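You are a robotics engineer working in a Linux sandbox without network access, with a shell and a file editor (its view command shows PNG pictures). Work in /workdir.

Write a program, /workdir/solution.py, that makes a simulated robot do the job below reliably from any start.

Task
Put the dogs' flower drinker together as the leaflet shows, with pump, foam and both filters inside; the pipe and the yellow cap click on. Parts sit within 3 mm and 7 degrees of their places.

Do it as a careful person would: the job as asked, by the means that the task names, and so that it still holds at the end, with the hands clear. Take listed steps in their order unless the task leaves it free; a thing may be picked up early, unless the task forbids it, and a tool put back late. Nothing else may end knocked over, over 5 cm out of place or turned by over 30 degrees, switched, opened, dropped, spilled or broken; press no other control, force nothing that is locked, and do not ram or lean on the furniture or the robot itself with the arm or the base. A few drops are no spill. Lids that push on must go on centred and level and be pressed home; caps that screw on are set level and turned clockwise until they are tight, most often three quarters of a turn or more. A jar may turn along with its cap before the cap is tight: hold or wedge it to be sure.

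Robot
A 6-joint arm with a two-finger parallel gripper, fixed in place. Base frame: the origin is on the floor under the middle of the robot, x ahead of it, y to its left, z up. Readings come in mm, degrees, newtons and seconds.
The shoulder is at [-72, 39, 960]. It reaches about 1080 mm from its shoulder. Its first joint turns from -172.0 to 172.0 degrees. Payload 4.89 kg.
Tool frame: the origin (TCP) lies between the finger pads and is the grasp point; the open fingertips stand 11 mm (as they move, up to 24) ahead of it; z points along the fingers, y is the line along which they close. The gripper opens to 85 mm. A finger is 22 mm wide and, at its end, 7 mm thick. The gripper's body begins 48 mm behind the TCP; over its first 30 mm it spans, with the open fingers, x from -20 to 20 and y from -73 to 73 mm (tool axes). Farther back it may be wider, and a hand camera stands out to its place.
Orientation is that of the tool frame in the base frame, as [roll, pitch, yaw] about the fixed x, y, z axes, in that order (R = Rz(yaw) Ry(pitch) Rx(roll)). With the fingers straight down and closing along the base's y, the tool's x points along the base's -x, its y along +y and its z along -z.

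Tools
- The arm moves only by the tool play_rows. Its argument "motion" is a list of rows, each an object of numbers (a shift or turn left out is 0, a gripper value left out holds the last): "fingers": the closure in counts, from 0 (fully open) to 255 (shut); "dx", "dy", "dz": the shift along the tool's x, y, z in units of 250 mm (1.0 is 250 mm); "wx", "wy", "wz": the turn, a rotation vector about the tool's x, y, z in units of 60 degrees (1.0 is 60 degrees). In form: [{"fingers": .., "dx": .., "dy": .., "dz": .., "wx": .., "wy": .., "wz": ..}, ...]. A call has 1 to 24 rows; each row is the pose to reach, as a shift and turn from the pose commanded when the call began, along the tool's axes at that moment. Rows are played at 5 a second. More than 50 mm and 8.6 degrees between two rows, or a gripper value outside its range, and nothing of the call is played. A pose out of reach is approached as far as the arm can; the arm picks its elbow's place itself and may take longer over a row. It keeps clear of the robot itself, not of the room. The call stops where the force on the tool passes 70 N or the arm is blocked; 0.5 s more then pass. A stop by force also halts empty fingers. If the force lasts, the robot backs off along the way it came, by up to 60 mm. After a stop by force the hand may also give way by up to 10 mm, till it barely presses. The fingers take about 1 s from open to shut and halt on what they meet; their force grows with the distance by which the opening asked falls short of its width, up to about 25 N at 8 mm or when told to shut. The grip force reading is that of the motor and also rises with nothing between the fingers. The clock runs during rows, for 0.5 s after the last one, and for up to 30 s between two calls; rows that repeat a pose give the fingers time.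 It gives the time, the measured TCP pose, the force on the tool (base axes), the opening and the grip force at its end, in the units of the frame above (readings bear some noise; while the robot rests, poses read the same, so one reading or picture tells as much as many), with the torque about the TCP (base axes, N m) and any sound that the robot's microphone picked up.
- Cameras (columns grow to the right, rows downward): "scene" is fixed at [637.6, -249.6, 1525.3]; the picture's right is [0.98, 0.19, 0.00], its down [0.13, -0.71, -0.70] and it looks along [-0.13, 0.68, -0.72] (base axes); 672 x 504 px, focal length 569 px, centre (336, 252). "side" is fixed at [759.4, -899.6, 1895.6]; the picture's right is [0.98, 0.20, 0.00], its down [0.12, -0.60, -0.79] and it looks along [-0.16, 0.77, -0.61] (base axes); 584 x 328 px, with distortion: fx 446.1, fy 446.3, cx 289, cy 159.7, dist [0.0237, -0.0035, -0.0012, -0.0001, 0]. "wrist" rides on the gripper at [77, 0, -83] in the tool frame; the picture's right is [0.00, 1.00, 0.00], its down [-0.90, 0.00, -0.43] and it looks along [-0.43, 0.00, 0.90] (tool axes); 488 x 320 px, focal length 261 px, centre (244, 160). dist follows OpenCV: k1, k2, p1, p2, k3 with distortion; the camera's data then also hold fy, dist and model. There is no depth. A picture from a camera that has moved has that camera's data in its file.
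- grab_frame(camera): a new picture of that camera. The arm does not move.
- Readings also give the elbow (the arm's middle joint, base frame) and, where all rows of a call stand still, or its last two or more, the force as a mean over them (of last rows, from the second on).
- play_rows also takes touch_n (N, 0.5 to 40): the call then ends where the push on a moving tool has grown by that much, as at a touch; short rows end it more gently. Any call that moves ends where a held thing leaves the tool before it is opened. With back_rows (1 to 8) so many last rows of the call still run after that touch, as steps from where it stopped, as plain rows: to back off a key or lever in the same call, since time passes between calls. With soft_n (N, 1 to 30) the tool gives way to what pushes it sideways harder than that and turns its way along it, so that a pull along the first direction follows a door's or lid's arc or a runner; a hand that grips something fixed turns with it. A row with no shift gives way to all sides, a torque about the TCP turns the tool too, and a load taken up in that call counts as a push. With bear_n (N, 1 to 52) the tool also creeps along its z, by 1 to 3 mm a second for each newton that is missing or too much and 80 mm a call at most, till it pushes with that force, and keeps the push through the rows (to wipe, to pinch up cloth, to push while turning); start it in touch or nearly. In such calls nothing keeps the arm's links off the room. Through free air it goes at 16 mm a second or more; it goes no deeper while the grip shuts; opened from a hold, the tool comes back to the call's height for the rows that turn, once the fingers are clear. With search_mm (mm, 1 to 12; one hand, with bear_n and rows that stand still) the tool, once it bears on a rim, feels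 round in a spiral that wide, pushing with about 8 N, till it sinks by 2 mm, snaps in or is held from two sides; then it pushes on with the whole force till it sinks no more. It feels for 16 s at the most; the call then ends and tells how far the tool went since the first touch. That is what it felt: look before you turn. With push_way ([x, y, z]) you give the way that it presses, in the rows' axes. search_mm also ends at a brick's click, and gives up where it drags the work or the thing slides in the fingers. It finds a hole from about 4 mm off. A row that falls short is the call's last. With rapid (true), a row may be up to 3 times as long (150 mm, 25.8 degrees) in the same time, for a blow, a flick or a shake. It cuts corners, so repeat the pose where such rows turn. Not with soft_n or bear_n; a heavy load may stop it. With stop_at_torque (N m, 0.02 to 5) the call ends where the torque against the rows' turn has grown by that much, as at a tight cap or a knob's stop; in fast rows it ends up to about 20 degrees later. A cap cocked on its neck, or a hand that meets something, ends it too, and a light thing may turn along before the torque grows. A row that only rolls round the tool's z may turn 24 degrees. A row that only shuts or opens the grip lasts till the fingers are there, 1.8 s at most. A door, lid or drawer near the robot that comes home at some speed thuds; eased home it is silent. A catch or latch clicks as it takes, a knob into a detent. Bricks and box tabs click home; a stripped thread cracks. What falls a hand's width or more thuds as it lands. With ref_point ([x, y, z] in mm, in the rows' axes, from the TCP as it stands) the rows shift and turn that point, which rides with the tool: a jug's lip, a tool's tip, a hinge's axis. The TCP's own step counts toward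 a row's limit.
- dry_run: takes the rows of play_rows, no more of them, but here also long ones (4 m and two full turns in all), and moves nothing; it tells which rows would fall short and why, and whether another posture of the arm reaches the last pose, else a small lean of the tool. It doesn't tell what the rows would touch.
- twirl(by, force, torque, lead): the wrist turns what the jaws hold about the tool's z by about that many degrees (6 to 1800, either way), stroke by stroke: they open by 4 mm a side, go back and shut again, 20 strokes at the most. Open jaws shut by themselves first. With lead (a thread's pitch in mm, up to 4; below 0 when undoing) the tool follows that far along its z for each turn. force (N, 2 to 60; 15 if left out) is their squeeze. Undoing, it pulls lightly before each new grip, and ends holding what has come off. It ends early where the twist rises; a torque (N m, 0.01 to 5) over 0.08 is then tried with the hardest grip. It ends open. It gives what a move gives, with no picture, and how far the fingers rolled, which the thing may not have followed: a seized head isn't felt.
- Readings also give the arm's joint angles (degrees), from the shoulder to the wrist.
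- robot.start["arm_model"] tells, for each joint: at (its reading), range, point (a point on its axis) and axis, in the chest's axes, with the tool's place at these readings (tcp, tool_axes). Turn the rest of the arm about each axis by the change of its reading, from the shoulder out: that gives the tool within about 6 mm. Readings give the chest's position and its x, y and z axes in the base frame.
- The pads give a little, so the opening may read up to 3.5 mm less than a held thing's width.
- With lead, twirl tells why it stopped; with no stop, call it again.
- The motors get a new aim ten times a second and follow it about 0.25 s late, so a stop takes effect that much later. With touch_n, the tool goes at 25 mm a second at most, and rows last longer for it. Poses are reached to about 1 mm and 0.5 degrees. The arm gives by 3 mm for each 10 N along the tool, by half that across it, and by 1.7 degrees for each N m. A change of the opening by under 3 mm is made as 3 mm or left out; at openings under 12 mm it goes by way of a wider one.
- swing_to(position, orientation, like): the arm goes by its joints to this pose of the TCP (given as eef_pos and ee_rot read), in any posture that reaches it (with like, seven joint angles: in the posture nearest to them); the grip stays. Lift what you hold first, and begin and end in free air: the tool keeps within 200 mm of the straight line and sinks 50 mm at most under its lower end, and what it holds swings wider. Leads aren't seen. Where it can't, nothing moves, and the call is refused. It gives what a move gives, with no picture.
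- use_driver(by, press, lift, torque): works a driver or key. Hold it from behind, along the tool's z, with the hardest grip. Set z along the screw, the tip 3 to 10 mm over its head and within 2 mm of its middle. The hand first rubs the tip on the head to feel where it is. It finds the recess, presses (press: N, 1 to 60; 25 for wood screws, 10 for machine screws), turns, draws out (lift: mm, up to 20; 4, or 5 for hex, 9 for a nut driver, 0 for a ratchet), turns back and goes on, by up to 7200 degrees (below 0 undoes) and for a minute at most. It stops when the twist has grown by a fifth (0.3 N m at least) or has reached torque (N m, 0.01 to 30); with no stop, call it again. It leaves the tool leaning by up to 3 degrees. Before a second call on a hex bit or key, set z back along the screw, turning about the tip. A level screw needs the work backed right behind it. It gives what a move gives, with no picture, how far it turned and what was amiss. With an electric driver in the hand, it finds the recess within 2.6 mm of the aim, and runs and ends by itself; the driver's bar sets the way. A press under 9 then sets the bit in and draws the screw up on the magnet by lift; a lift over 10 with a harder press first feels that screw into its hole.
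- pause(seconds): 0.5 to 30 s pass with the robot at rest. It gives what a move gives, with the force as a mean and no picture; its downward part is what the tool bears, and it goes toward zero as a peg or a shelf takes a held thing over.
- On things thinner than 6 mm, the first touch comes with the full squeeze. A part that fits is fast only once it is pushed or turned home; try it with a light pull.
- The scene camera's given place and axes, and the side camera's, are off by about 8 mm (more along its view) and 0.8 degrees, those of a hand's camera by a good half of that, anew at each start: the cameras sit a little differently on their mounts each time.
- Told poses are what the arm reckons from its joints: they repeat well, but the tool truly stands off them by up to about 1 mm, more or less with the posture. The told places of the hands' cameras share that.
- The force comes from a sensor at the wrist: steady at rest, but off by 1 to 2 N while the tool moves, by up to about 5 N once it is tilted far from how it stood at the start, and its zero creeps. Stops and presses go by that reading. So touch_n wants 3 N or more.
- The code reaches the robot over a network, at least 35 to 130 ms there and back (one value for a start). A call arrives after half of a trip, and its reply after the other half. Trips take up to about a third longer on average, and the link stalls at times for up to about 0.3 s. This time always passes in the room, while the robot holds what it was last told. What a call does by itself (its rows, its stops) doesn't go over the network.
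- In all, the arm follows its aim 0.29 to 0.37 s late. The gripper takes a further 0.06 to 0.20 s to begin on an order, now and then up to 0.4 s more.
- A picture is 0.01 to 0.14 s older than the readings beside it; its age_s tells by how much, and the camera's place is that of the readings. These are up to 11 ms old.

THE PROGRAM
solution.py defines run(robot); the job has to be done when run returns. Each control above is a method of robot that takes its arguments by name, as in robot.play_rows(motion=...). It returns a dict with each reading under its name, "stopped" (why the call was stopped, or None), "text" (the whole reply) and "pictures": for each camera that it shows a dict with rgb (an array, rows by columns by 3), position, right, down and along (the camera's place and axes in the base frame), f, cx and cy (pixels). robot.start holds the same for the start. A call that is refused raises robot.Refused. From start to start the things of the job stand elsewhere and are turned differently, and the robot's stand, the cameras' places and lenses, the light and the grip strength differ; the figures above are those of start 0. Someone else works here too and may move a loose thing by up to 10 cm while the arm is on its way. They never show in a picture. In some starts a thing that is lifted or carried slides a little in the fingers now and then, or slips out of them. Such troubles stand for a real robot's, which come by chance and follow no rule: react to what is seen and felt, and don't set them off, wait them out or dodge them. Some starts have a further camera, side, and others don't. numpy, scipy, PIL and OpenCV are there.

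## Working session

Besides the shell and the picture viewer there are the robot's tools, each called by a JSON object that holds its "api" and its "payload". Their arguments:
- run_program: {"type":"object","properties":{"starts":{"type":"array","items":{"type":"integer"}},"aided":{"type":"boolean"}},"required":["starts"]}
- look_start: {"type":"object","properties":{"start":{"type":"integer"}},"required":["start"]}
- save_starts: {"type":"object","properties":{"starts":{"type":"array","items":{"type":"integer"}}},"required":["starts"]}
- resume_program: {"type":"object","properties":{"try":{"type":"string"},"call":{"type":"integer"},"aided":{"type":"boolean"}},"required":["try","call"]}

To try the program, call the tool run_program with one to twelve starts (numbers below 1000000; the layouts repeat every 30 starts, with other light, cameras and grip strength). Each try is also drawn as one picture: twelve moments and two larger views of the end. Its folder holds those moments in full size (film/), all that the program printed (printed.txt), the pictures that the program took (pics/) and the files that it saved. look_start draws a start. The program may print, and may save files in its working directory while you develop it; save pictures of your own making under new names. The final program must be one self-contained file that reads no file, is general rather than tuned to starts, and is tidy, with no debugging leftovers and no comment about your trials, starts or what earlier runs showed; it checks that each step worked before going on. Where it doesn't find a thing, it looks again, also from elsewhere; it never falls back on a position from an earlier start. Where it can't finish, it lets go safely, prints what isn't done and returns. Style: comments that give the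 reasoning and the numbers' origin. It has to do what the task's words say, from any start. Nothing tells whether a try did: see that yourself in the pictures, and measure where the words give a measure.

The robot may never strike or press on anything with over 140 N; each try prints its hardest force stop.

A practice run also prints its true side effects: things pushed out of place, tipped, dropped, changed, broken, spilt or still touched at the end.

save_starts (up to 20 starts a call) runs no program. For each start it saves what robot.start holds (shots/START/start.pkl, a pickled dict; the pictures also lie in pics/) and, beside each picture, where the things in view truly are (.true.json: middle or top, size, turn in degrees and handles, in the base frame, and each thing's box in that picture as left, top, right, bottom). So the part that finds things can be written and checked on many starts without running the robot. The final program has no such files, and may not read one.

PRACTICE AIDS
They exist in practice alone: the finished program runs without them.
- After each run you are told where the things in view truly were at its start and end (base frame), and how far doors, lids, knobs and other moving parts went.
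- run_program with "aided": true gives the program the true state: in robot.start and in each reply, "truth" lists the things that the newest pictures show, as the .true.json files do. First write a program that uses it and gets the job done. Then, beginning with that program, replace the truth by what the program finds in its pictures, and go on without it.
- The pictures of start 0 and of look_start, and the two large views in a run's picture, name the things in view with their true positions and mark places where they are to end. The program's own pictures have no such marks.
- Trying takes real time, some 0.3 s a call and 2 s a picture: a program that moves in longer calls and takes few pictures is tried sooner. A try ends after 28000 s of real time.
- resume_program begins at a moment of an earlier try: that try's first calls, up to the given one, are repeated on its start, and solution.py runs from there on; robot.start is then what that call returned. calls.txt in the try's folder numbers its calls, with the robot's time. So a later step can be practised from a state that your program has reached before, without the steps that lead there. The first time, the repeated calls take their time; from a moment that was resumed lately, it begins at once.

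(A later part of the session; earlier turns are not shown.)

```bash
cd /workdir && wc -l src/*.py dev/tail.py && cat src/10_geometry.py src/20_shapes.py
```

```text
   88 src/10_geometry.py
  246 src/20_shapes.py
  265 src/30_vision.py
  180 src/50_arm.py
  372 src/60_bench.py
  379 src/70_fitter.py
   68 dev/tail.py
 1598 total
import contextlib
import functools
import itertools

import cv2
import numpy as np
from scipy.ndimage import gaussian_filter1d
from scipy.spatial.transform import Rotation


# ------------------------------------------------------------------------------------------------
# Poses are 4 x 4 matrices; lengths are in mm and angles in degrees.
# ------------------------------------------------------------------------------------------------

def pose(xyz=(0, 0, 0), yaw=0.0, pitch=0.0, roll=0.0):
    T = np.eye(4)
    T[:3, :3] = Rotation.from_euler("xyz", (roll, pitch, yaw), degrees=True).as_matrix()
    T[:3, 3] = xyz
    return T


def inverse(T):
    return np.linalg.inv(T)


def apply(T, points):
    return np.asarray(points, float) @ T[:3, :3].T + T[:3, 3]


def shifted(T, by):
    """The pose moved along the base's axes."""
    T = T.copy()
    T[:3, 3] += by
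    return T


def raised(T, height):
    return shifted(T, (0, 0, height))


def from_twist(twist):
    """A pose from a shift and a rotation vector."""
    T = np.eye(4)
    T[:3, :3] = Rotation.from_rotvec(twist[3:], degrees=True).as_matrix()
    T[:3, 3] = twist[:3]
    return T


def to_twist(T):
    return np.r_[T[:3, 3], Rotation.from_matrix(T[:3, :3]).as_rotvec(degrees=True)]


def gap(A, B):
    """Distance and angle between two poses."""
    twist = to_twist(inverse(A) @ B)
    return np.linalg.norm(twist[:3]), np.linalg.norm(twist[3:])


def wrap(angle, period=360.0):
    return (angle + period / 2) % period - period / 2


def bearing(vector):
    return np.degrees(np.arctan2(vector[1], vector[0]))


def towards(angle):
    return np.array([np.cos(np.radians(angle)), np.sin(np.radians(angle)), 0.0])


def tilt(T):
    return np.degrees(np.arccos(np.clip(T[2, 2], -1, 1)))


FINGERS_DOWN = pose(pitch=180)


def hand(xyz, heading, lean=0.0, roll=0.0):
    """A tool pose. The hand camera looks along `heading`; `lean` swings the fingers that way."""
    return pose(xyz, heading, -lean, roll) @ FINGERS_DOWN


def hand_angles(T):
    """Heading, lean and roll of a tool pose."""
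    roll, pitch, yaw = Rotation.from_matrix((T @ FINGERS_DOWN)[:3, :3]).as_euler("xyz", degrees=True)
    return np.array([yaw, -pitch, roll])


# ------------------------------------------------------------------------------------------------
# Shapes. Each thing is a set of edges, which the cameras fit, and of convex solids, which hide
# edges and stand in the hand's way. The sizes are measured on the parts. A thing's origin lies
# in the middle of its underside, and its x runs along the basin's length.
# ------------------------------------------------------------------------------------------------

CLEAR, FAINT = 1.0, 0.25    # how surely an edge shows: outlines always, creases in some light only


def stroke(a, b, trust=CLEAR, lighter=0, spacing=3.0):
    """Rows of point, tangent, trust and lighter side (+1 left, seen from above; 0 either)."""
    a, b = np.array(a, float), np.array(b, float)
    length = np.linalg.norm(b - a)
    count = max(2, round(length / spacing))
    along = (np.arange(count)[:, None] + 1.0) / (count + 1)
    return np.c_[a + (b - a) * along, np.tile([*(b - a) / length, trust, lighter], (count, 1))]


def arc(radius, z, trust=CLEAR, lighter=0, centre=(0, 0), span=(0, 360), count=24):
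    t = np.radians(span[0] + (span[1] - span[0]) * (np.arange(count) + 0.5) / count)
    return np.c_[centre[0] + radius * np.cos(t), centre[1] + radius * np.sin(t), np.full(count, z),
                 -np.sin(t), np.cos(t), np.tile([0, trust, lighter], (count, 1))]


CORNERS = np.array([(1, 1), (-1, 1), (-1, -1), (1, -1)])


def oblong(a, b, z, trust=CLEAR, lighter=0, x=0.0, corner=0.0, spacing=3.0):
    """A level rectangle of half sides a and b, counter-clockwise, so its left is its inside."""
    rows = []
    for i, (start, end) in enumerate(zip(CORNERS, np.roll(CORNERS, -1, 0))):
        inset = (end - start) / 2 * corner
        rows.append(stroke([*start * (a, b) + inset + (x, 0), z], [*end * (a, b) - inset + (x, 0), z],
                           trust, lighter, spacing))
        if corner:
            centre = start * (a - corner, b - corner) + (x, 0)
            rows.append(arc(corner, z, trust, lighter, centre, (90 * i, 90 * i + 90), 3))
    return np.vstack(rows)


def box_edges(a, b, z0, z1):
    """The twelve edges of a box; those of its underside lie in its shadow."""
    return [oblong(a, b, z1), oblong(a, b, z0, 0.4)] + [stroke([*c, z0], [*c, z1]) for c in CORNERS * (a, b)]


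def solid(planes):
    """A convex solid is a table of 18 planes (outward normal and offset), filled up by repeats."""
    return np.resize(planes, (18, 4)).astype(float)


def block(x0, x1, y0, y1, z0, z1, cuts=()):
    return solid([*np.c_[np.vstack([np.eye(3), -np.eye(3)]), [x1, y1, z1, -x0, -y0, -z0]], *cuts])


def slab(a, b, z0, z1, corner):
    return block(-a, a, -b, b, z0, z1, [(*c / np.sqrt(2), 0, (a + b) / np.sqrt(2) - 0.46 * corner) for c in CORNERS])


def post(radius, z0, z1, x=0.0, y=0.0):
    t = np.arange(16) * np.pi / 8
    sides = np.c_[np.cos(t), np.sin(t), 0 * t, radius * np.cos(np.pi / 16) + x * np.cos(t) + y * np.sin(t)]
    return solid([*sides, (0, 0, 1, z1), (0, 0, -1, -z0)])


def walls(a, b, thick, z0, z1):
    """Four walls round an opening of half sides a and b."""
    A, B = a + thick, b + thick
    return [block(a, A, -B, B, z0, z1), block(-A, -a, -B, B, z0, z1),
            block(-a, a, b, B, z0, z1), block(-a, a, -B, -b, z0, z1)]


def placed_solids(solids, T):
    """The solids of a thing at pose T, in the frame that T is given in."""
    return list(np.asarray(solids) @ np.block([[T[:3, :3].T, (T[:3, 3] @ T[:3, :3])[:, None]], [0, 0, 0, 1]]))


def within(points, solids, distance):
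    """Those solids that may come within a distance of the box round the points."""
    table, low, high = np.reshape(solids, (-1, 18, 4)), points.min(0), points.max(0)
    apart = table[..., :3] @ (low + high) / 2 - abs(table[..., :3]) @ (high - low) / 2 - table[..., 3]
    return table[apart.max(1) < distance]


def hidden(points, eye, solids):
    """Which points a solid hides from the eye; solids shrink by 0.3 mm, so as to show their own edges."""
    table = within(np.vstack([points, eye]), solids, 0)
    normals = table[..., :3].reshape(-1, 3).T
    room, rate = table[..., 3].ravel() - 0.3 - points @ normals, (eye - points) @ normals
    t = room / np.where(rate == 0, 1e-9, rate)
    enters, leaves = (v.reshape(len(points), -1, 18) for v in (np.where(rate < 0, t, 0), np.where(rate >= 0, t, 1)))
    return (enters.max(2).clip(0) < leaves.min(2).clip(None, 1)).any(1)


def clearance(points, solids, enough=30.0):
    """The least distance of the points from the solids, at least, and up to `enough`; below 0 inside one."""
    return min(((s[:, :3] @ points.T - s[:, 3:]).max(0).min() for s in within(points, solids, enough)), default=enough)


class Shape:
    def __init__(self, name, colour, size, core, symmetry, edges, solids, barrels=(), rests=(), flips=False, tint=0.7):
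        self.name, self.colour, self.solids = name, colour, solids
        self.size = np.array(size, float)
        self.middle = np.array([0, 0, size[2] / 2])
        self.reach = np.linalg.norm(self.size) / 2
        self.core = core            # a ring of this radius round the middle shows the thing's colour,
        self.tint = tint            # at least over this share
        self.symmetry = symmetry    # it looks the same after this turn; 0 if it is round
        self.flips = flips          # and also upside down
        self.edges = np.vstack(edges)
        self.barrels = barrels      # round walls (radius, z0, z1, x, trust), whose outline follows the eye
        self.points = np.vstack([self.edges[:, :3], self.edges[:, :3] * (1, 1, 0)])
        # The ways it can lie on a floor, each given by pitch and roll; the handiest comes first.
        self.rests = [self.grounded(pose(pitch=pitch, roll=roll)) for pitch, roll in rests or [(0, 0)]]

    def grounded(self, T):
        """Turned like T, with the middle over the origin and the lowest point at height 0."""
        T = shifted(T, -apply(T, self.middle))
        return raised(T, -apply(T, self.points)[:, 2].min())

    def outline(self, eye):
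        """The edges that face an eye, given in the shape's own frame."""
        rows = [self.edges]
        for radius, z0, z1, x, trust in self.barrels:
            way = eye[:2] - (x, 0)
            half = np.degrees(np.arccos(min(1.0, radius / max(np.linalg.norm(way), 1e-6))))
            for angle in (bearing(way) + half, bearing(way) - half):
                foot = radius * towards(angle) + (x, 0, 0)
                rows.append(stroke(foot + (0, 0, z0), foot + (0, 0, z1), trust, spacing=2.0))
        rows = np.vstack(rows)
        rows = rows[~hidden(rows[:, :3], eye, self.solids)]
        if self.colour == "black":      # black on black hardly shows
            rows[hidden(rows[:, :3], 2 * rows[:, :3] - eye, self.solids), 6] = FAINT
        return rows


def petal_tips():
    tip = arc(7.25, 10.7, centre=(22.2, 0), span=(-80, 80), count=7)
    turns = [pose(yaw=45 * k) for k in range(8)]
    return [np.c_[apply(T, tip[:, :3]), apply(T, tip[:, 3:6]), tip[:, 6:]] for T in turns]


def deck_slots():
    """Both sides of each of the ten dark slots."""
    return [stroke((x - 19 * way, y - 0.9 * way, 4.4), (x + 19 * way, y - 0.9 * way, 4.4), CLEAR, -1, 9)
            for x in (-54, 54) for y in range(-20, 21, 10) for way in (1, -1)]


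BOX_RESTS = [(0, 0), (90, 0), (0, 90)]


def foam(width):
    """The foam narrows evenly in a grip."""
    return Shape("foam", "blue", (40, width, 30), 9, 180, box_edges(20, width / 2, 0, 30),
                 [block(-20, 20, -width / 2, width / 2, 0, 30)], rests=BOX_RESTS, flips=True)


FLOOR, FRAME_TOP, RIM = 8.0, 17.0, 62.0     # the basin's floor, the white frame on it, its rim
PUMP_X, FOAM_X, FILTER_X = -8.0, -57.7, 50.2    # middles of the pockets
TRAY_FLOOR, TRAY_RIM = 4.0, 12.0

# The lamps glare on the basin's floor, so less of it looks teal.
BASIN = Shape("basin", "teal", (180, 130, 62), 50, 360,
              [oblong(90, 65, RIM, corner=16, spacing=7), oblong(82.4, 57.4, RIM, lighter=-1, spacing=7),
               oblong(82.4, 57.4, FLOOR, FAINT, spacing=14), oblong(51.5, 22.3, FRAME_TOP, lighter=1, x=-30.7, spacing=5),
               oblong(24.5, 18.5, FRAME_TOP, lighter=-1, x=PUMP_X, spacing=5),
               oblong(20.5, 18.5, FRAME_TOP, lighter=-1, x=FOAM_X, spacing=5)],
              walls(82.4, 57.4, 7.6, 0, RIM) + [block(-83, 83, -58, 58, 0, FLOOR)], tint=0.4)
PUMP = Shape("pump", "black", (48, 36, 30), 9, 360,
             box_edges(24, 18, 0, 30) + [arc(3.4, 40, centre=(8, 0), count=12)],
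             [block(-24, 24, -18, 18, 0, 30), post(4.3, 29, 38, 8)], [(4.3, 30, 38, 8, CLEAR)],
             rests=BOX_RESTS + [(-90, 0), (0, -90), (196, 0)])
FOAM = foam(36)
PIPE = Shape("pipe", "green", (21, 21, 80), 2, 0,
             [arc(10.4, 0), arc(10.4, 12, FAINT), arc(7, 72, FAINT, count=16), arc(3, 80, count=8)],
             [post(10.4, 0, 12), post(7, 0, 72), post(4.5, 0, 77)],
             [(10.4, 0, 12, 0, CLEAR), (7, 12, 72, 0, CLEAR), (4.5, 72, 77, 0, CLEAR)],
             rests=[(93.2, 0), (0, 0)])     # it lies on its collar and its far end
PAN = Shape("pan", "white", (180, 130, 33), 25, 180,
            [oblong(90, 65, 20.2, corner=16, spacing=7), arc(16, 33.6, FAINT), arc(7.4, 33.6)]
            + [oblong(20.7, 25.7, 20.2, 0.5, x=x, spacing=5) for x in (-FILTER_X, FILTER_X)],
            [post(16, 19, 33.5), block(-29.5, 29.5, -65, 65, 8, 20), block(-78, 78, 25.7, 65, 8, 20),
             block(-78, 78, -65, -25.7, 8, 20), block(70.9, 90, -53, 53, 8, 20),
             block(-90, -70.9, -53, 53, 8, 20), block(-82, 82, -57, 57, 0, 6)],
            [(16, 20, 33, 0, FAINT)])
FILTER = Shape("filter", "black", (40, 50, 14), 11, 180,
               box_edges(19.7, 24.7, 1.2, 13.3), [block(-19.7, 19.7, -24.7, 24.7, 1.2, 13.3)],
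               rests=BOX_RESTS, flips=True)
# A filter in its pocket ends flush and is as dark as the gap round it: only the pocket's outline shows.
FLUSH_FILTER = Shape("filter", "black", FILTER.size, 11, 180, [oblong(20.7, 25.7, 14.2)], FILTER.solids)
DECK = Shape("deck", "steel", (180, 130, 22), 35, 180,
             [oblong(90, 64.9, 4, corner=16, spacing=7), arc(22, 22.4, FAINT), arc(7.4, 22.4)] + deck_slots(),
             [slab(90, 65, 0, 4, 16), post(22, 0, 22)], [(22, 4, 22, 0, FAINT)])
RING = Shape("daisy", "white", (58, 58, 14), 16, 45,
             [arc(12, 14, FAINT), arc(7.3, 14)] + petal_tips(), [post(12, 0, 14), post(29, 0, 10)],
             rests=[(0, 0), (180, 0)])
CAP = Shape("cap", "yellow", (23, 23, 17), 4, 0,
            [arc(11.6, 0.4, 0.5), arc(11.6, 10.4), arc(9.1, 15.5)],
            [post(11.6, 0, 10.4), post(9.1, 0, 15.5)], [(11.6, 0, 10.4, 0, CLEAR)],
            rests=[(0, 0), (90, 0), (180, 0)])
TRAY = Shape("tray", "brown", (280, 310, 12), 120, 180,
             [oblong(139, 153, TRAY_RIM, lighter=-1, corner=7, spacing=12)],
             walls(136, 151, 4, 0, TRAY_RIM) + [block(-138, 138, -153, 153, 0, TRAY_FLOOR)])
PEG = post(4, 0, 16, 91, -90)       # stands in the tray that holds the pipe
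# An A3 board that leans back by 27 degrees; the solid takes in its stand.
LEAFLET = Shape("leaflet", "white", (135, 420, 265), 40, 360,
                [stroke((-67, y, 0), (67, y, 265), spacing=12) for y in (-210, 210)]
                + [stroke((x, -210, z), (x, 210, z), spacing=12) for x, z in ((-67, 0), (67, 265))],
                [block(-67, 130, -210, 210, 0, 265, [(-0.892, 0, 0.451, 60)])])


def tip_ahead(opening):
    """How far the fingertips stand ahead of the TCP: they swing on 57 mm links, 11 to 24.5 mm."""
    return np.sqrt(57.15 ** 2 - (opening / 2 - 5) ** 2) - 32.5


def finger_solids(opening):
    """What hides things from the hand camera, in the tool frame: two fingers and their links."""
    tip, half = tip_ahead(opening), opening / 2
    return [block(-12.5, 12.5, half - 1, half + 10, tip - 40, tip + 1.5),
            block(-12.5, 12.5, -half - 10, 1 - half, tip - 40, tip + 1.5),
            block(-9, 9, half, half + 20, tip - 40, tip - 8), block(-9, 9, -half - 20, -half, tip - 40, tip - 8),
            block(-21, 21, half, 80, -120, tip - 37), block(-21, 21, -80, -half, -120, tip - 37),
            block(-21, 21, -80, 80, -120, -46)]


def skin(x0, x1, y0, y1, z0, z1, spacing):
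    """Points on the faces of a box."""
    axes = [np.linspace(a, b, int(np.ceil((b - a) / spacing)) + 1) for a, b in ((x0, x1), (y0, y1), (z0, z1))]
    points = np.stack(np.meshgrid(*axes), -1).reshape(-1, 3)
    return points[((points == (x0, y0, z0)) | (points == (x1, y1, z1))).any(1)]


@functools.cache
def finger_points(opening):
    """Both fingers, which thicken toward their links."""
    tip, half = tip_ahead(opening), opening / 2
    one = np.vstack([skin(-11, 11, half, half + 7.5, tip - 12, tip, 4),
                     skin(-11, 11, half, half + 14, tip - 28, tip - 18, 6),
                     skin(-14, 14, half, half + 24, tip - 42, tip - 35, 7),
                     skin(-18, 18, half, half + 31, -48, max(-47, tip - 50), 8)])
    return np.vstack([one, one * (1, -1, 1)])


# The gripper's body, the wrist behind it and the camera.
BODY = np.vstack([skin(-20, 20, -73, 73, -78, -48, 13), skin(-54, 54, -54, 54, -200, -88, 19),
                  skin(50, 105, -35, 35, -110, -65, 18)])
```

```bash
cd /workdir && cat src/30_vision.py src/50_arm.py
```

```text
# ------------------------------------------------------------------------------------------------
# Seeing: colour tells where a thing may be, and its edges tell exactly where it is.
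# ------------------------------------------------------------------------------------------------

class Camera:
    """What is learnt about a camera at this start."""

    def __init__(self):
        self.correction = np.eye(4)     # from its told place to its true one
        self.gain = np.ones(3)          # takes out its colour cast


class Picture:
    def __init__(self, data, camera, fingers=()):
        self.camera, self.fingers = camera, list(fingers)
        self.rgb = np.asarray(data["rgb"], np.float32)
        # The told centre counts from the picture's corner, array indices from a pixel's middle.
        self.f, self.centre = data["f"], np.array([data["cx"], data["cy"]]) - 0.5
        if "dist" in data:
            K = np.array([[self.f, 0, self.centre[0]], [0, data.get("fy", self.f), self.centre[1]], [0, 0, 1]])
            self.rgb = cv2.undistort(self.rgb, K, np.asarray(data["dist"], float))
        self.soft = cv2.GaussianBlur(self.rgb, (0, 0), 1.0)
        self.extent = np.array(self.rgb.shape[1::-1])
        self.told = pose(data["position"])
        self.told[:3, :3] = Rotation.from_matrix(np.c_[data["right"], data["down"], data["along"]]).as_matrix()
        self._edge_distance, self._masks = None, {}

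    @property
    def place(self):
        return self.told @ self.camera.correction

    def project(self, points):
        place = self.place
        q = (points - place[:3, 3]) @ place[:3, :3]
        return q[..., :2] / np.maximum(q[..., 2:], 1.0) * self.f + self.centre

    def inside(self, pixels, border=3):
        return ((pixels >= border) & (pixels < self.extent - 1 - border)).all(-1)

    def index(self, pixels):
        """Row and column of the nearest pixel."""
        whole = np.rint(pixels).clip(0, self.extent - 1).astype(int)
        return whole[..., 1], whole[..., 0]

    def colours(self, points):
        return self.soft[self.index(self.project(points))] * self.camera.gain

    def shows(self, colour, pixels):
        if colour not in self._masks:
            self._masks[colour] = has_colour(colour, self.soft * self.camera.gain)
        return self._masks[colour][self.index(pixels)]

    def inward(self, shape, T, pixels, normals):
        """For edge pixels, steps of a pixel and a half toward the shape's middle."""
        return 1.5 * normals * np.sign(((self.project(apply(T, shape.middle)) - pixels) * normals).sum(1))[:, None]

    def pixel_size(self, point):
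        return np.linalg.norm(point - self.place[:3, 3]) / self.f

    def edge_distance(self):
        """For each of eight edge directions, every pixel's distance from such an edge."""
        if self._edge_distance is None:
            dx, dy = cv2.Sobel(self.soft, -1, 1, 0), cv2.Sobel(self.soft, -1, 0, 1)
            best = (dx * dx + dy * dy).argmax(2)[..., None]
            dx, dy = (np.take_along_axis(d, best, 2)[..., 0] for d in (dx, dy))
            # Sobel gives eight times the slope; grain stays under 2.5 grey levels a pixel.
            edge = cv2.Canny(dx.astype(np.int16), dy.astype(np.int16), 20, 36, L2gradient=True) > 0
            angle = np.degrees(np.arctan2(dy, dx))
            self._edge_distance = np.array([
                cv2.distanceTransform((~edge | (abs(wrap(angle - 22.5 * k, 180)) > 24)).astype(np.uint8),
                                      cv2.DIST_L2, 3) for k in range(8)])
        return self._edge_distance

    def edges_of(self, shape, T, solids=()):
        """The shape's edge rows that this picture shows, with their pixels and left normals."""
        eye = self.place[:3, 3]
        rows = shape.outline(apply(inverse(T), eye))
        points = apply(T, rows[:, :3])
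        pixels = self.project(points)
        along = self.project(points + 0.1 * rows[:, 3:6] @ T[:3, :3].T) - pixels
        normals = along[:, ::-1] * (1, -1) / (np.linalg.norm(along, axis=1, keepdims=True) + 1e-9)
        shown = self.inside(pixels) & ~hidden(points, eye, self.fingers + list(solids))
        share = rows[shown, 6].sum() / max(rows[:, 6].sum(), 1e-6)
        return rows[shown], pixels[shown], normals[shown], share

    def nearest_edges(self, pixels, normals, lighter, reach):
        """How far along each normal the likeliest edge lies (pixels), and its slope."""
        steps = np.arange(-reach - 2, reach + 2.01, 0.25)
        line = pixels[:, None] + steps[:, None] * normals[:, None]
        profile = 0
        for aside in (-1, 0, 1):
            at = (line + aside * (normals[:, ::-1] * (1, -1))[:, None]).astype(np.float32)
            profile += cv2.remap(self.rgb, at[..., 0], at[..., 1], cv2.INTER_CUBIC, borderMode=cv2.BORDER_REPLICATE)
        rise = gaussian_filter1d(profile / 3, 2.0, axis=1, order=1) * 4
        slope = np.linalg.norm(rise, axis=2)
        before, here, after = slope[:, :-2], slope[:, 1:-1], slope[:, 2:]
        peak = (here > before) & (here >= after) & (abs(steps[1:-1]) <= reach)
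        peak &= rise[:, 1:-1, 0] * lighter[:, None] >= 0     # red parts white from teal best
        merit = peak * np.minimum(here, 30) * np.exp(-(steps[1:-1] / reach) ** 2)
        at = np.arange(len(pixels)), merit.argmax(1)
        a, b, c = before[at], here[at], after[at]
        offset = steps[1:-1][at[1]] + 0.125 * ((a - c) / np.minimum(a - 2 * b + c, -1e-6)).clip(-1, 1)
        return offset, b * (merit[at] > 0)


def has_colour(name, rgb):
    """Loose tests on ratios of red, green and blue, which shade leaves alone."""
    r, g, b = np.moveaxis(np.log(rgb + 6.0), -1, 0)
    grey = (abs(r - b) < 0.2) & (abs(g - (r + b) / 2) < 0.1)
    return {"teal": (g - r > 0.1) & (b - r > 0.1) & (b - g < 0.25),
            "blue": (b - r > 0.2) & (b - g > 0.12),
            "green": (g - r > 0.15) & (g - b > 0.25),
            "yellow": (g - b > 0.45) & (r - g > -0.05),
            "brown": (r - b > 0.15) & (r - g > 0.05),
            "black": grey & (g < np.log(140)),
            "white": grey & (g > np.log(70)),
            "steel": grey}[name]


class Sighting:
    """A fitted pose; the shares of its edges that are in view, were found there, and have its colour."""

    def __init__(self, T=None, share=0.0, support=0.0, colour=0.0):
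        self.T, self.share, self.support, self.colour = T, share, support, colour
        self.merit = support * min(1.0, colour) * min(1.0, share / 0.75)


def best_of(sightings):
    return max(sightings, key=lambda s: s.merit, default=Sighting())


# How far a thing may be from a guess of its pose: shifts (mm) and turns (degrees) about x, y, z.
LEVEL = np.array([20, 20, 0.02, 0.01, 0.01, 10])    # on a floor whose height is known
ROUGH = np.array([20, 20, 3, 1, 1, 10])             # on the table or in a tray
LEANING = np.array([20, 20, 3, 3, 3, 10])           # or on a tray's rim
LOOSE = np.array([20, 20, 10, 10, 10, 10])          # or anyhow
MOUNT = np.array([6, 6, 6, 0.6, 0.6, 0.6])          # the task's figures for a camera's mount


def match(picture, shape, T, solids, reach):
    """Pairs edge points of the shape with the picture's edges near them."""
    rows, pixels, normals, share = picture.edges_of(shape, T, solids)
    if len(rows) < 6:
        return None
    offset, slope = picture.nearest_edges(pixels, normals, rows[:, 7], reach)
    return dict(picture=picture, points=rows[:, :3], targets=pixels + offset[:, None] * normals, normals=normals,
                weights=np.sqrt(rows[:, 6]) * ((slope - 2.5) / 12).clip(0, 1), trust=rows[:, 6], share=share,
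                found=(abs(offset) < 0.8) & (slope > 4),
                coloured=picture.shows(shape.colour, pixels + picture.inward(shape, T, pixels, normals)))


def adjust(matches, T, guess, spread, frame, scale, camera=None):
    """Robust Gauss-Newton steps for the pose (and the camera's mount) that puts the points on their edges."""
    back = inverse(frame)
    for _ in range(4):
        offsets = [to_twist(back @ T @ inverse(guess) @ frame)] + ([to_twist(camera.correction)] if camera else [])
        firmness = 1 / (np.r_[spread, MOUNT] if camera else spread) ** 2
        H, pull = np.diag(firmness), firmness * np.concatenate(offsets)
        for m in matches:
            picture, normals, place = m["picture"], m["normals"], m["picture"].place
            points = apply(T, m["points"])
            q = apply(inverse(place), points)
            miss = ((picture.project(points) - m["targets"]) * normals).sum(1)
            g = np.c_[normals, -(normals * q[:, :2]).sum(1) / q[:, 2]] * picture.f / q[:, 2:]
            h = g @ place[:3, :3].T @ frame[:3, :3]
            J = np.c_[h, np.radians(np.cross(apply(back, points), h))]
            if camera:
                J = np.c_[J, -g, -np.radians(np.cross(q, g))]
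            w = m["weights"] / (1 + (miss / scale) ** 2)
            H, pull = H + (J.T * w) @ J, pull + (J.T * w) @ miss
        step = -np.linalg.solve(H, pull)
        T = frame @ from_twist(step[:6]) @ back @ T
        if camera:
            camera.correction = camera.correction @ from_twist(step[6:])
    return T


def fit(shape, guess, pictures, spread=LEVEL, solids=(), reaches=(3, 2, 1.5), frame=None, camera=None, T=None):
    """Draws a shape from a guess onto the pictures' edges; `spread` is meant in the axes of `frame`."""
    frame = pose(apply(guess, shape.middle)) if frame is None else frame
    T = guess if T is None else T
    for reach in (*reaches, None):
        matches = [m for m in (match(p, shape, T, solids, reach or 1.5) for p in pictures) if m]
        if not matches:
            return Sighting(T)
        if reach:
            T = adjust(matches, T, guess, spread, frame, reach / 3, camera)
    trust, found, colour = (np.concatenate([m[key] for m in matches]) for key in ("trust", "found", "coloured"))
    return Sighting(T, max(m["share"] for m in matches), trust @ found / trust.sum(), colour.mean() / shape.tint)


def coloured(picture, shape, middles):
    """For places of the shape's middle: the share of its core that has its colour."""
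    ring = shape.core * np.array([towards(a) for a in range(0, 360, 45)])
    pixels = picture.project(np.asarray(middles)[..., None, :] + ring)
    return (picture.shows(shape.colour, pixels) & picture.inside(pixels, 0)).mean(-1)


def candidates(picture, shape, rest, radius, solids=(), swing=180, count=6):
    """Poses worth a fit: the pose `rest`, moved by up to `radius` and turned about the upright."""
    middle = apply(rest, shape.middle)
    step = max(1.3 * picture.pixel_size(middle), shape.reach / 35)
    axis = np.arange(-radius, radius + 1e-6, step)
    shifts = np.stack(np.meshgrid(axis, axis, [0.0]), -1).reshape(-1, 3)
    shifts = shifts[np.linalg.norm(shifts, axis=1) <= radius]
    shifts = shifts[coloured(picture, shape, middle + shifts) >= 0.85 * shape.tint]
    period = shape.symmetry if tilt(rest) < 5 else 360
    turn_step = np.degrees(1.4 * step / shape.reach)
    yaws = np.arange(-1, 1, turn_step / min(swing, period / 2)) * min(swing, period / 2) if period else [0]
    distance, found = picture.edge_distance(), []
    # Within a tile the same edges show, and run the same way.
    tile_of = np.rint(shifts[:, :2] / max(100, 1.5 * shape.reach)) @ (1, 1000)
    for tile in np.unique(tile_of):
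        near = shifts[tile_of == tile]
        centre = near.mean(0)
        slack = step / picture.pixel_size(middle + centre)
        for yaw in yaws:
            T = pose(middle + centre, yaw) @ pose(-middle) @ rest
            rows, here, normals, share = picture.edges_of(shape, T, solids)
            if share < 0.3:
                continue
            way = np.rint(np.degrees(np.arctan2(normals[:, 1], normals[:, 0])) / 22.5).astype(int) % 8
            points, inward, best = apply(T, rows[:, :3]), picture.inward(shape, T, here, normals), near - centre
            for points_tried, kept in ((14, 25), (90, 2)):      # a few points weed out most places
                few = np.unique(np.linspace(0, len(rows) - 1, points_tried).astype(int))
                pixels = picture.project(points[few] + best[:, None])
                merit = np.exp(-0.5 * (distance[(way[few], *picture.index(pixels))] / slack) ** 2) @ rows[few, 6]
                merit *= picture.shows(shape.colour, pixels + inward[few]).mean(1) / rows[few, 6].sum()
                order = np.argsort(-merit)[:kept]
                best, merit = best[order], merit[order]
            found += [(m, shifted(T, shift)) for m, shift in zip(merit, best)]
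    chosen = []
    for merit, T in sorted(found, key=lambda pair: -pair[0]):
        if merit < 0.25 * shape.tint or len(chosen) == count:
            break
        if all(mismatch(shape, T, other) > 2.5 * step for other in chosen):
            chosen.append(T)
    return chosen


def aligned(shape, T, like):
    """Of all the poses that look like T, the one that is turned least against `like`."""
    R = T[:3, :3].T @ like[:3, :3]
    yaw = np.degrees(np.arctan2(R[1, 0] - R[0, 1], R[0, 0] + R[1, 1]))
    return T @ pose(yaw=yaw - wrap(yaw, shape.symmetry) if shape.symmetry else yaw)


def mismatch(shape, A, B):
    """About how far the shape's farthest point moves between two poses."""
    B = aligned(shape, B, A)
    return np.linalg.norm(apply(A, shape.middle) - apply(B, shape.middle)) + np.radians(gap(A, B)[1]) * shape.reach


def label_contrast(picture, T):
    """How much lighter the brightest spots are where a pump at T bears its white "5V" than its top."""
    def lightness(x0, x1):
        grid = np.stack(np.meshgrid(np.linspace(x0, x1, 12), np.linspace(-5, 5, 7), [30.0]), -1).reshape(-1, 3)
        return picture.rgb[picture.index(picture.project(apply(T, grid)))].mean(1)
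    return (np.percentile(lightness(-19, -3), 85) + 10) / (np.median(lightness(-22, 22)) + 10)


def detect(picture, shape, rest, radius, solids=(), spread=LEVEL, swing=180, count=6):
    """All sightings of a shape within `radius` of the pose `rest`."""
    return [fit(shape, T, [picture], spread, solids, (4, 2.5, 1.5))
            for T in candidates(picture, shape, rest, radius, solids, swing, count)]
# ------------------------------------------------------------------------------------------------
# The arm
# ------------------------------------------------------------------------------------------------

class Failed(Exception):
    """A step did not work out; the text says why."""


class Kinematics:
    """The arm as robot.start describes it, to tell beforehand which poses it reaches."""

    def __init__(self, start):
        model = start["arm_model"]
        self.used = [i for i, axis in enumerate(model["axis"]) if np.any(axis)]
        chest = pose(start["chest position"])
        chest[:3, :3] = np.transpose(start["chest axes"])
        self.home = np.array(model["at"])[self.used]
        self.limits = np.array(model["range"])[self.used]
        self.points = apply(chest, np.array(model["point"])[self.used])
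        self.axes = np.array(model["axis"])[self.used] @ chest[:3, :3].T
        tool = pose(model["tcp"])
        tool[:3, :3] = np.transpose(model["tool_axes"])
        self.tool = chest @ tool
        # The model is good to 6 mm, and near the stretched elbow that is worth many degrees.
        self.margin = np.array([3, 3, 18, 3, 3, 4])

    def azimuth(self, point):
        return bearing(point - self.points[0])

    def outward(self, point, radius):
        """How far a point lies outside a circle round the first joint, as a vector."""
        return (np.linalg.norm((point - self.points[0])[:2]) - radius) * towards(self.azimuth(point))

    def forward(self, q):
        """The tool's pose, and each joint's point and axis."""
        turns = Rotation.from_rotvec(self.axes * (q - self.home)[:, None], degrees=True).as_matrix()
        R, t, points, axes = np.eye(3), np.zeros(3), [], []
        for turn, point, axis in zip(turns, self.points, self.axes):
            points.append(R @ point + t)
            axes.append(R @ axis)
            R, t = R @ turn, t + R @ (point - turn @ point)
        T = np.eye(4)
        T[:3, :3], T[:3, 3] = R @ self.tool[:3, :3], apply(self.tool, (0, 0, 0)) @ R.T + t
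        return T, np.array(points), np.array(axes)

    def solve(self, T):
        """The joint angles for a tool pose in the posture of the start, or None."""
        q = self.home.copy()
        q[0] += wrap(self.azimuth(T[:3, 3]) - self.azimuth(self.tool[:3, 3]))
        q[5] += q[0] - self.home[0] - hand_angles(T)[0] + hand_angles(self.tool)[0]
        for _ in range(30):
            now, points, axes = self.forward(q)
            turn = Rotation.from_matrix(T[:3, :3] @ now[:3, :3].T).as_rotvec()
            error = np.r_[(T[:3, 3] - now[:3, 3]) / 300, turn]
            if np.abs(error).max() < 1e-3:
                q[5] = wrap(q[5])
                inside = (q > self.limits[:, 0] + self.margin) & (q < self.limits[:, 1] - self.margin)
                return q if inside.all() else None
            J = np.c_[np.cross(axes, now[:3, 3] - points) / 300, axes].T
            step = np.degrees(np.linalg.solve(J.T @ J + 1e-3 * np.eye(6), J.T @ error))
            q += step / max(1, np.abs(step).max() / 25)
        return None


OPEN = 85.0
LENS = np.array([77.0, 0.0, -83.0])         # the hand camera's place in the tool frame
SIGHT = np.array([-0.43, 0.0, 0.903])       # and the way it looks


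def counts(opening):
    """The finger order for an opening, from the openings read at these orders."""
    return float(np.interp(opening, (0, 1.5, 18.0, 35.3, 52.4, 68.5, 85.2), (255, 247, 200, 150, 100, 50, 0)))


class Arm:
    def __init__(self, robot):
        self.robot, self.kinematics = robot, Kinematics(robot.start)
        self.heard = ""
        self.note(robot.start)

    def note(self, reply, expected=None):
        roll, pitch, yaw = reply["ee_rot"]
        self.T = self.aim = pose(reply["eef_pos"], yaw, pitch, roll)
        self.joints = np.array(reply["joint angles"])[self.kinematics.used]
        self.opening, self.lift = reply["gripper_width"], reply["contact_force"][2]
        self.holds = reply["grasp_force"] > 3       # empty fingers read 0, the soft foam 8 N, hard things 30 N
        self.heard += str(reply.get("heard", ""))
        if expected is not None and not reply["stopped"]:
            # Rows count from the commanded pose, of which the arm leaves up to a quarter degree undone.
            turn = to_twist(inverse(self.T) @ expected)[3:]
            self.aim = self.T @ from_twist(np.r_[0, 0, 0, turn * min(1, 0.27 / (np.linalg.norm(turn) + 1e-9))])
        return reply.get("stopped")

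    def reaches(self, T, solids):
        """Whether the arm gets there, with the housings of its wrist joints (radius 60 mm) free."""
        q = self.kinematics.solve(T)
        if q is None:
            return False
        housings = np.vstack([self.kinematics.forward(q)[1][3:5], apply(T, (0, 0, -242))])
        return clearance(housings, solids, 80) >= 80

    def play(self, poses, opening=None, **options):
        """Goes through the poses; returns why it was stopped, or None."""
        for first in range(0, len(poses), 24):
            batch = poses[first:first + 24]
            rows = [dict(zip(("dx", "dy", "dz", "wx", "wy", "wz"),
                             (to_twist(inverse(self.aim) @ T) / (250, 250, 250, 60, 60, 60)).tolist()))
                    for T in batch]
            if opening is not None:
                rows[0]["fingers"] = counts(opening)
            try:
                stopped = self.note(self.robot.play_rows(motion=rows, **options), batch[-1])
            except self.robot.Refused as refusal:
                raise Failed(f"the arm refused a move ({refusal})") from refusal
            if stopped:
                return stopped
        return None

    def line(self, A, B, step=40.0):
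        """Poses from A to B. The hand turns the way that keeps the last joint within its range."""
        ends = []
        for T in (A, B):
            angles, q = hand_angles(T), self.kinematics.solve(T)
            q = self.joints if q is None else q
            angles[0] += 360 * round((q[0] - q[5] - angles[0]) / 360)
            ends.append(np.r_[T[:3, 3], angles])
        change = ends[1] - ends[0]
        count = int(max(np.linalg.norm(change[:3]) / step, np.abs(change[3:]).sum() / 7.5)) + 1
        return [hand(v[:3], *v[3:]) for v in ends[0] + np.arange(1, count + 1)[:, None] / count * change]

    def move(self, poses, opening=None, **options):
        """A move that is meant to meet nothing."""
        stopped = self.play(poses, opening, **options)
        if stopped:
            raise Failed(f"a move was {stopped}")

    def rise(self, height):
        self.move(self.line(self.aim, raised(self.aim, height), 12))

    def lower(self, goal, force):
        """Goes toward a pose until the tool meets something with that force."""
        return self.play(self.line(self.aim, goal, 5), touch_n=force)

    def press(self, force, seconds, **options):
        """Pushes straight down, then eases off again: the arm yields half a millimetre for each newton."""
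        idle, down = self.lift, self.T[:3, :3].T @ (0, 0, -1)
        self.play([self.aim] * round(5 * seconds), bear_n=force, push_way=down.tolist(), **options)
        for _ in range(3):
            if self.lift > idle + 3:
                self.play([raised(self.aim, 0.35 * (self.lift - idle))] * 2)

    def grip(self, opening):
        self.play([self.aim] * 2, opening)

    def travel(self, goal, solids, load=np.empty((0, 3)), opening=None):
        """Goes to a pose just high enough to clear everything, so that a load that slips falls only a little."""
        points = np.vstack([finger_points(round(self.opening))[::7], finger_points(opening or 0)[::7], BODY, load])
        start, step = self.aim, 22 if len(load) else 32
        low = min(start[2, 3], goal[2, 3])
        # The second route leads by half the arm's reach, where it can turn the hand any way.
        inward = [shifted(T, -self.kinematics.outward(T[:3, 3], 600)) for T in (start, goal)]
        for corners in ([start, goal], [start, *inward, goal]):
            way = [start] + [T for A, B in itertools.pairwise(corners) for T in self.line(A, B, step)]
            # A move that ends downward ends true sideways.
            least = [start[2, 3]] + [low] * (len(way) - 2) + [goal[2, 3] + 6]
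            heights = np.array([self.headroom(T, z, points, solids) for T, z in zip(way, least)])
            apart = abs(np.subtract.outer(range(len(way)), range(len(way))))
            heights = (heights - step * (apart - 1).clip(0)).max(1)     # ramps instead of steps
            way = [raised(T, z - T[2, 3]) for T, z in zip(way, heights)]
            if all(self.reaches(T, solids) for T in way[1:]):
                if heights[0] > start[2, 3] + 1:
                    self.move(self.line(start, way[0], step / 2))
                return self.move(way[1:] + self.line(way[-1], goal, 22), opening)
        raise Failed("there is no free way")

    def headroom(self, T, least, points, solids):
        """The lowest height at which the hand may pass a place; the arm cuts corners by up to 15 mm."""
        passes = [raised(T, z - T[2, 3]) for z in least + np.arange(0, 400, 8)]
        free = [T for T in itertools.dropwhile(lambda T: clearance(apply(T, points), solids) < 18, passes)] or passes[-1:]
        return next((T for T in free[::3] if self.reaches(T, solids)), free[0])[2, 3]
```

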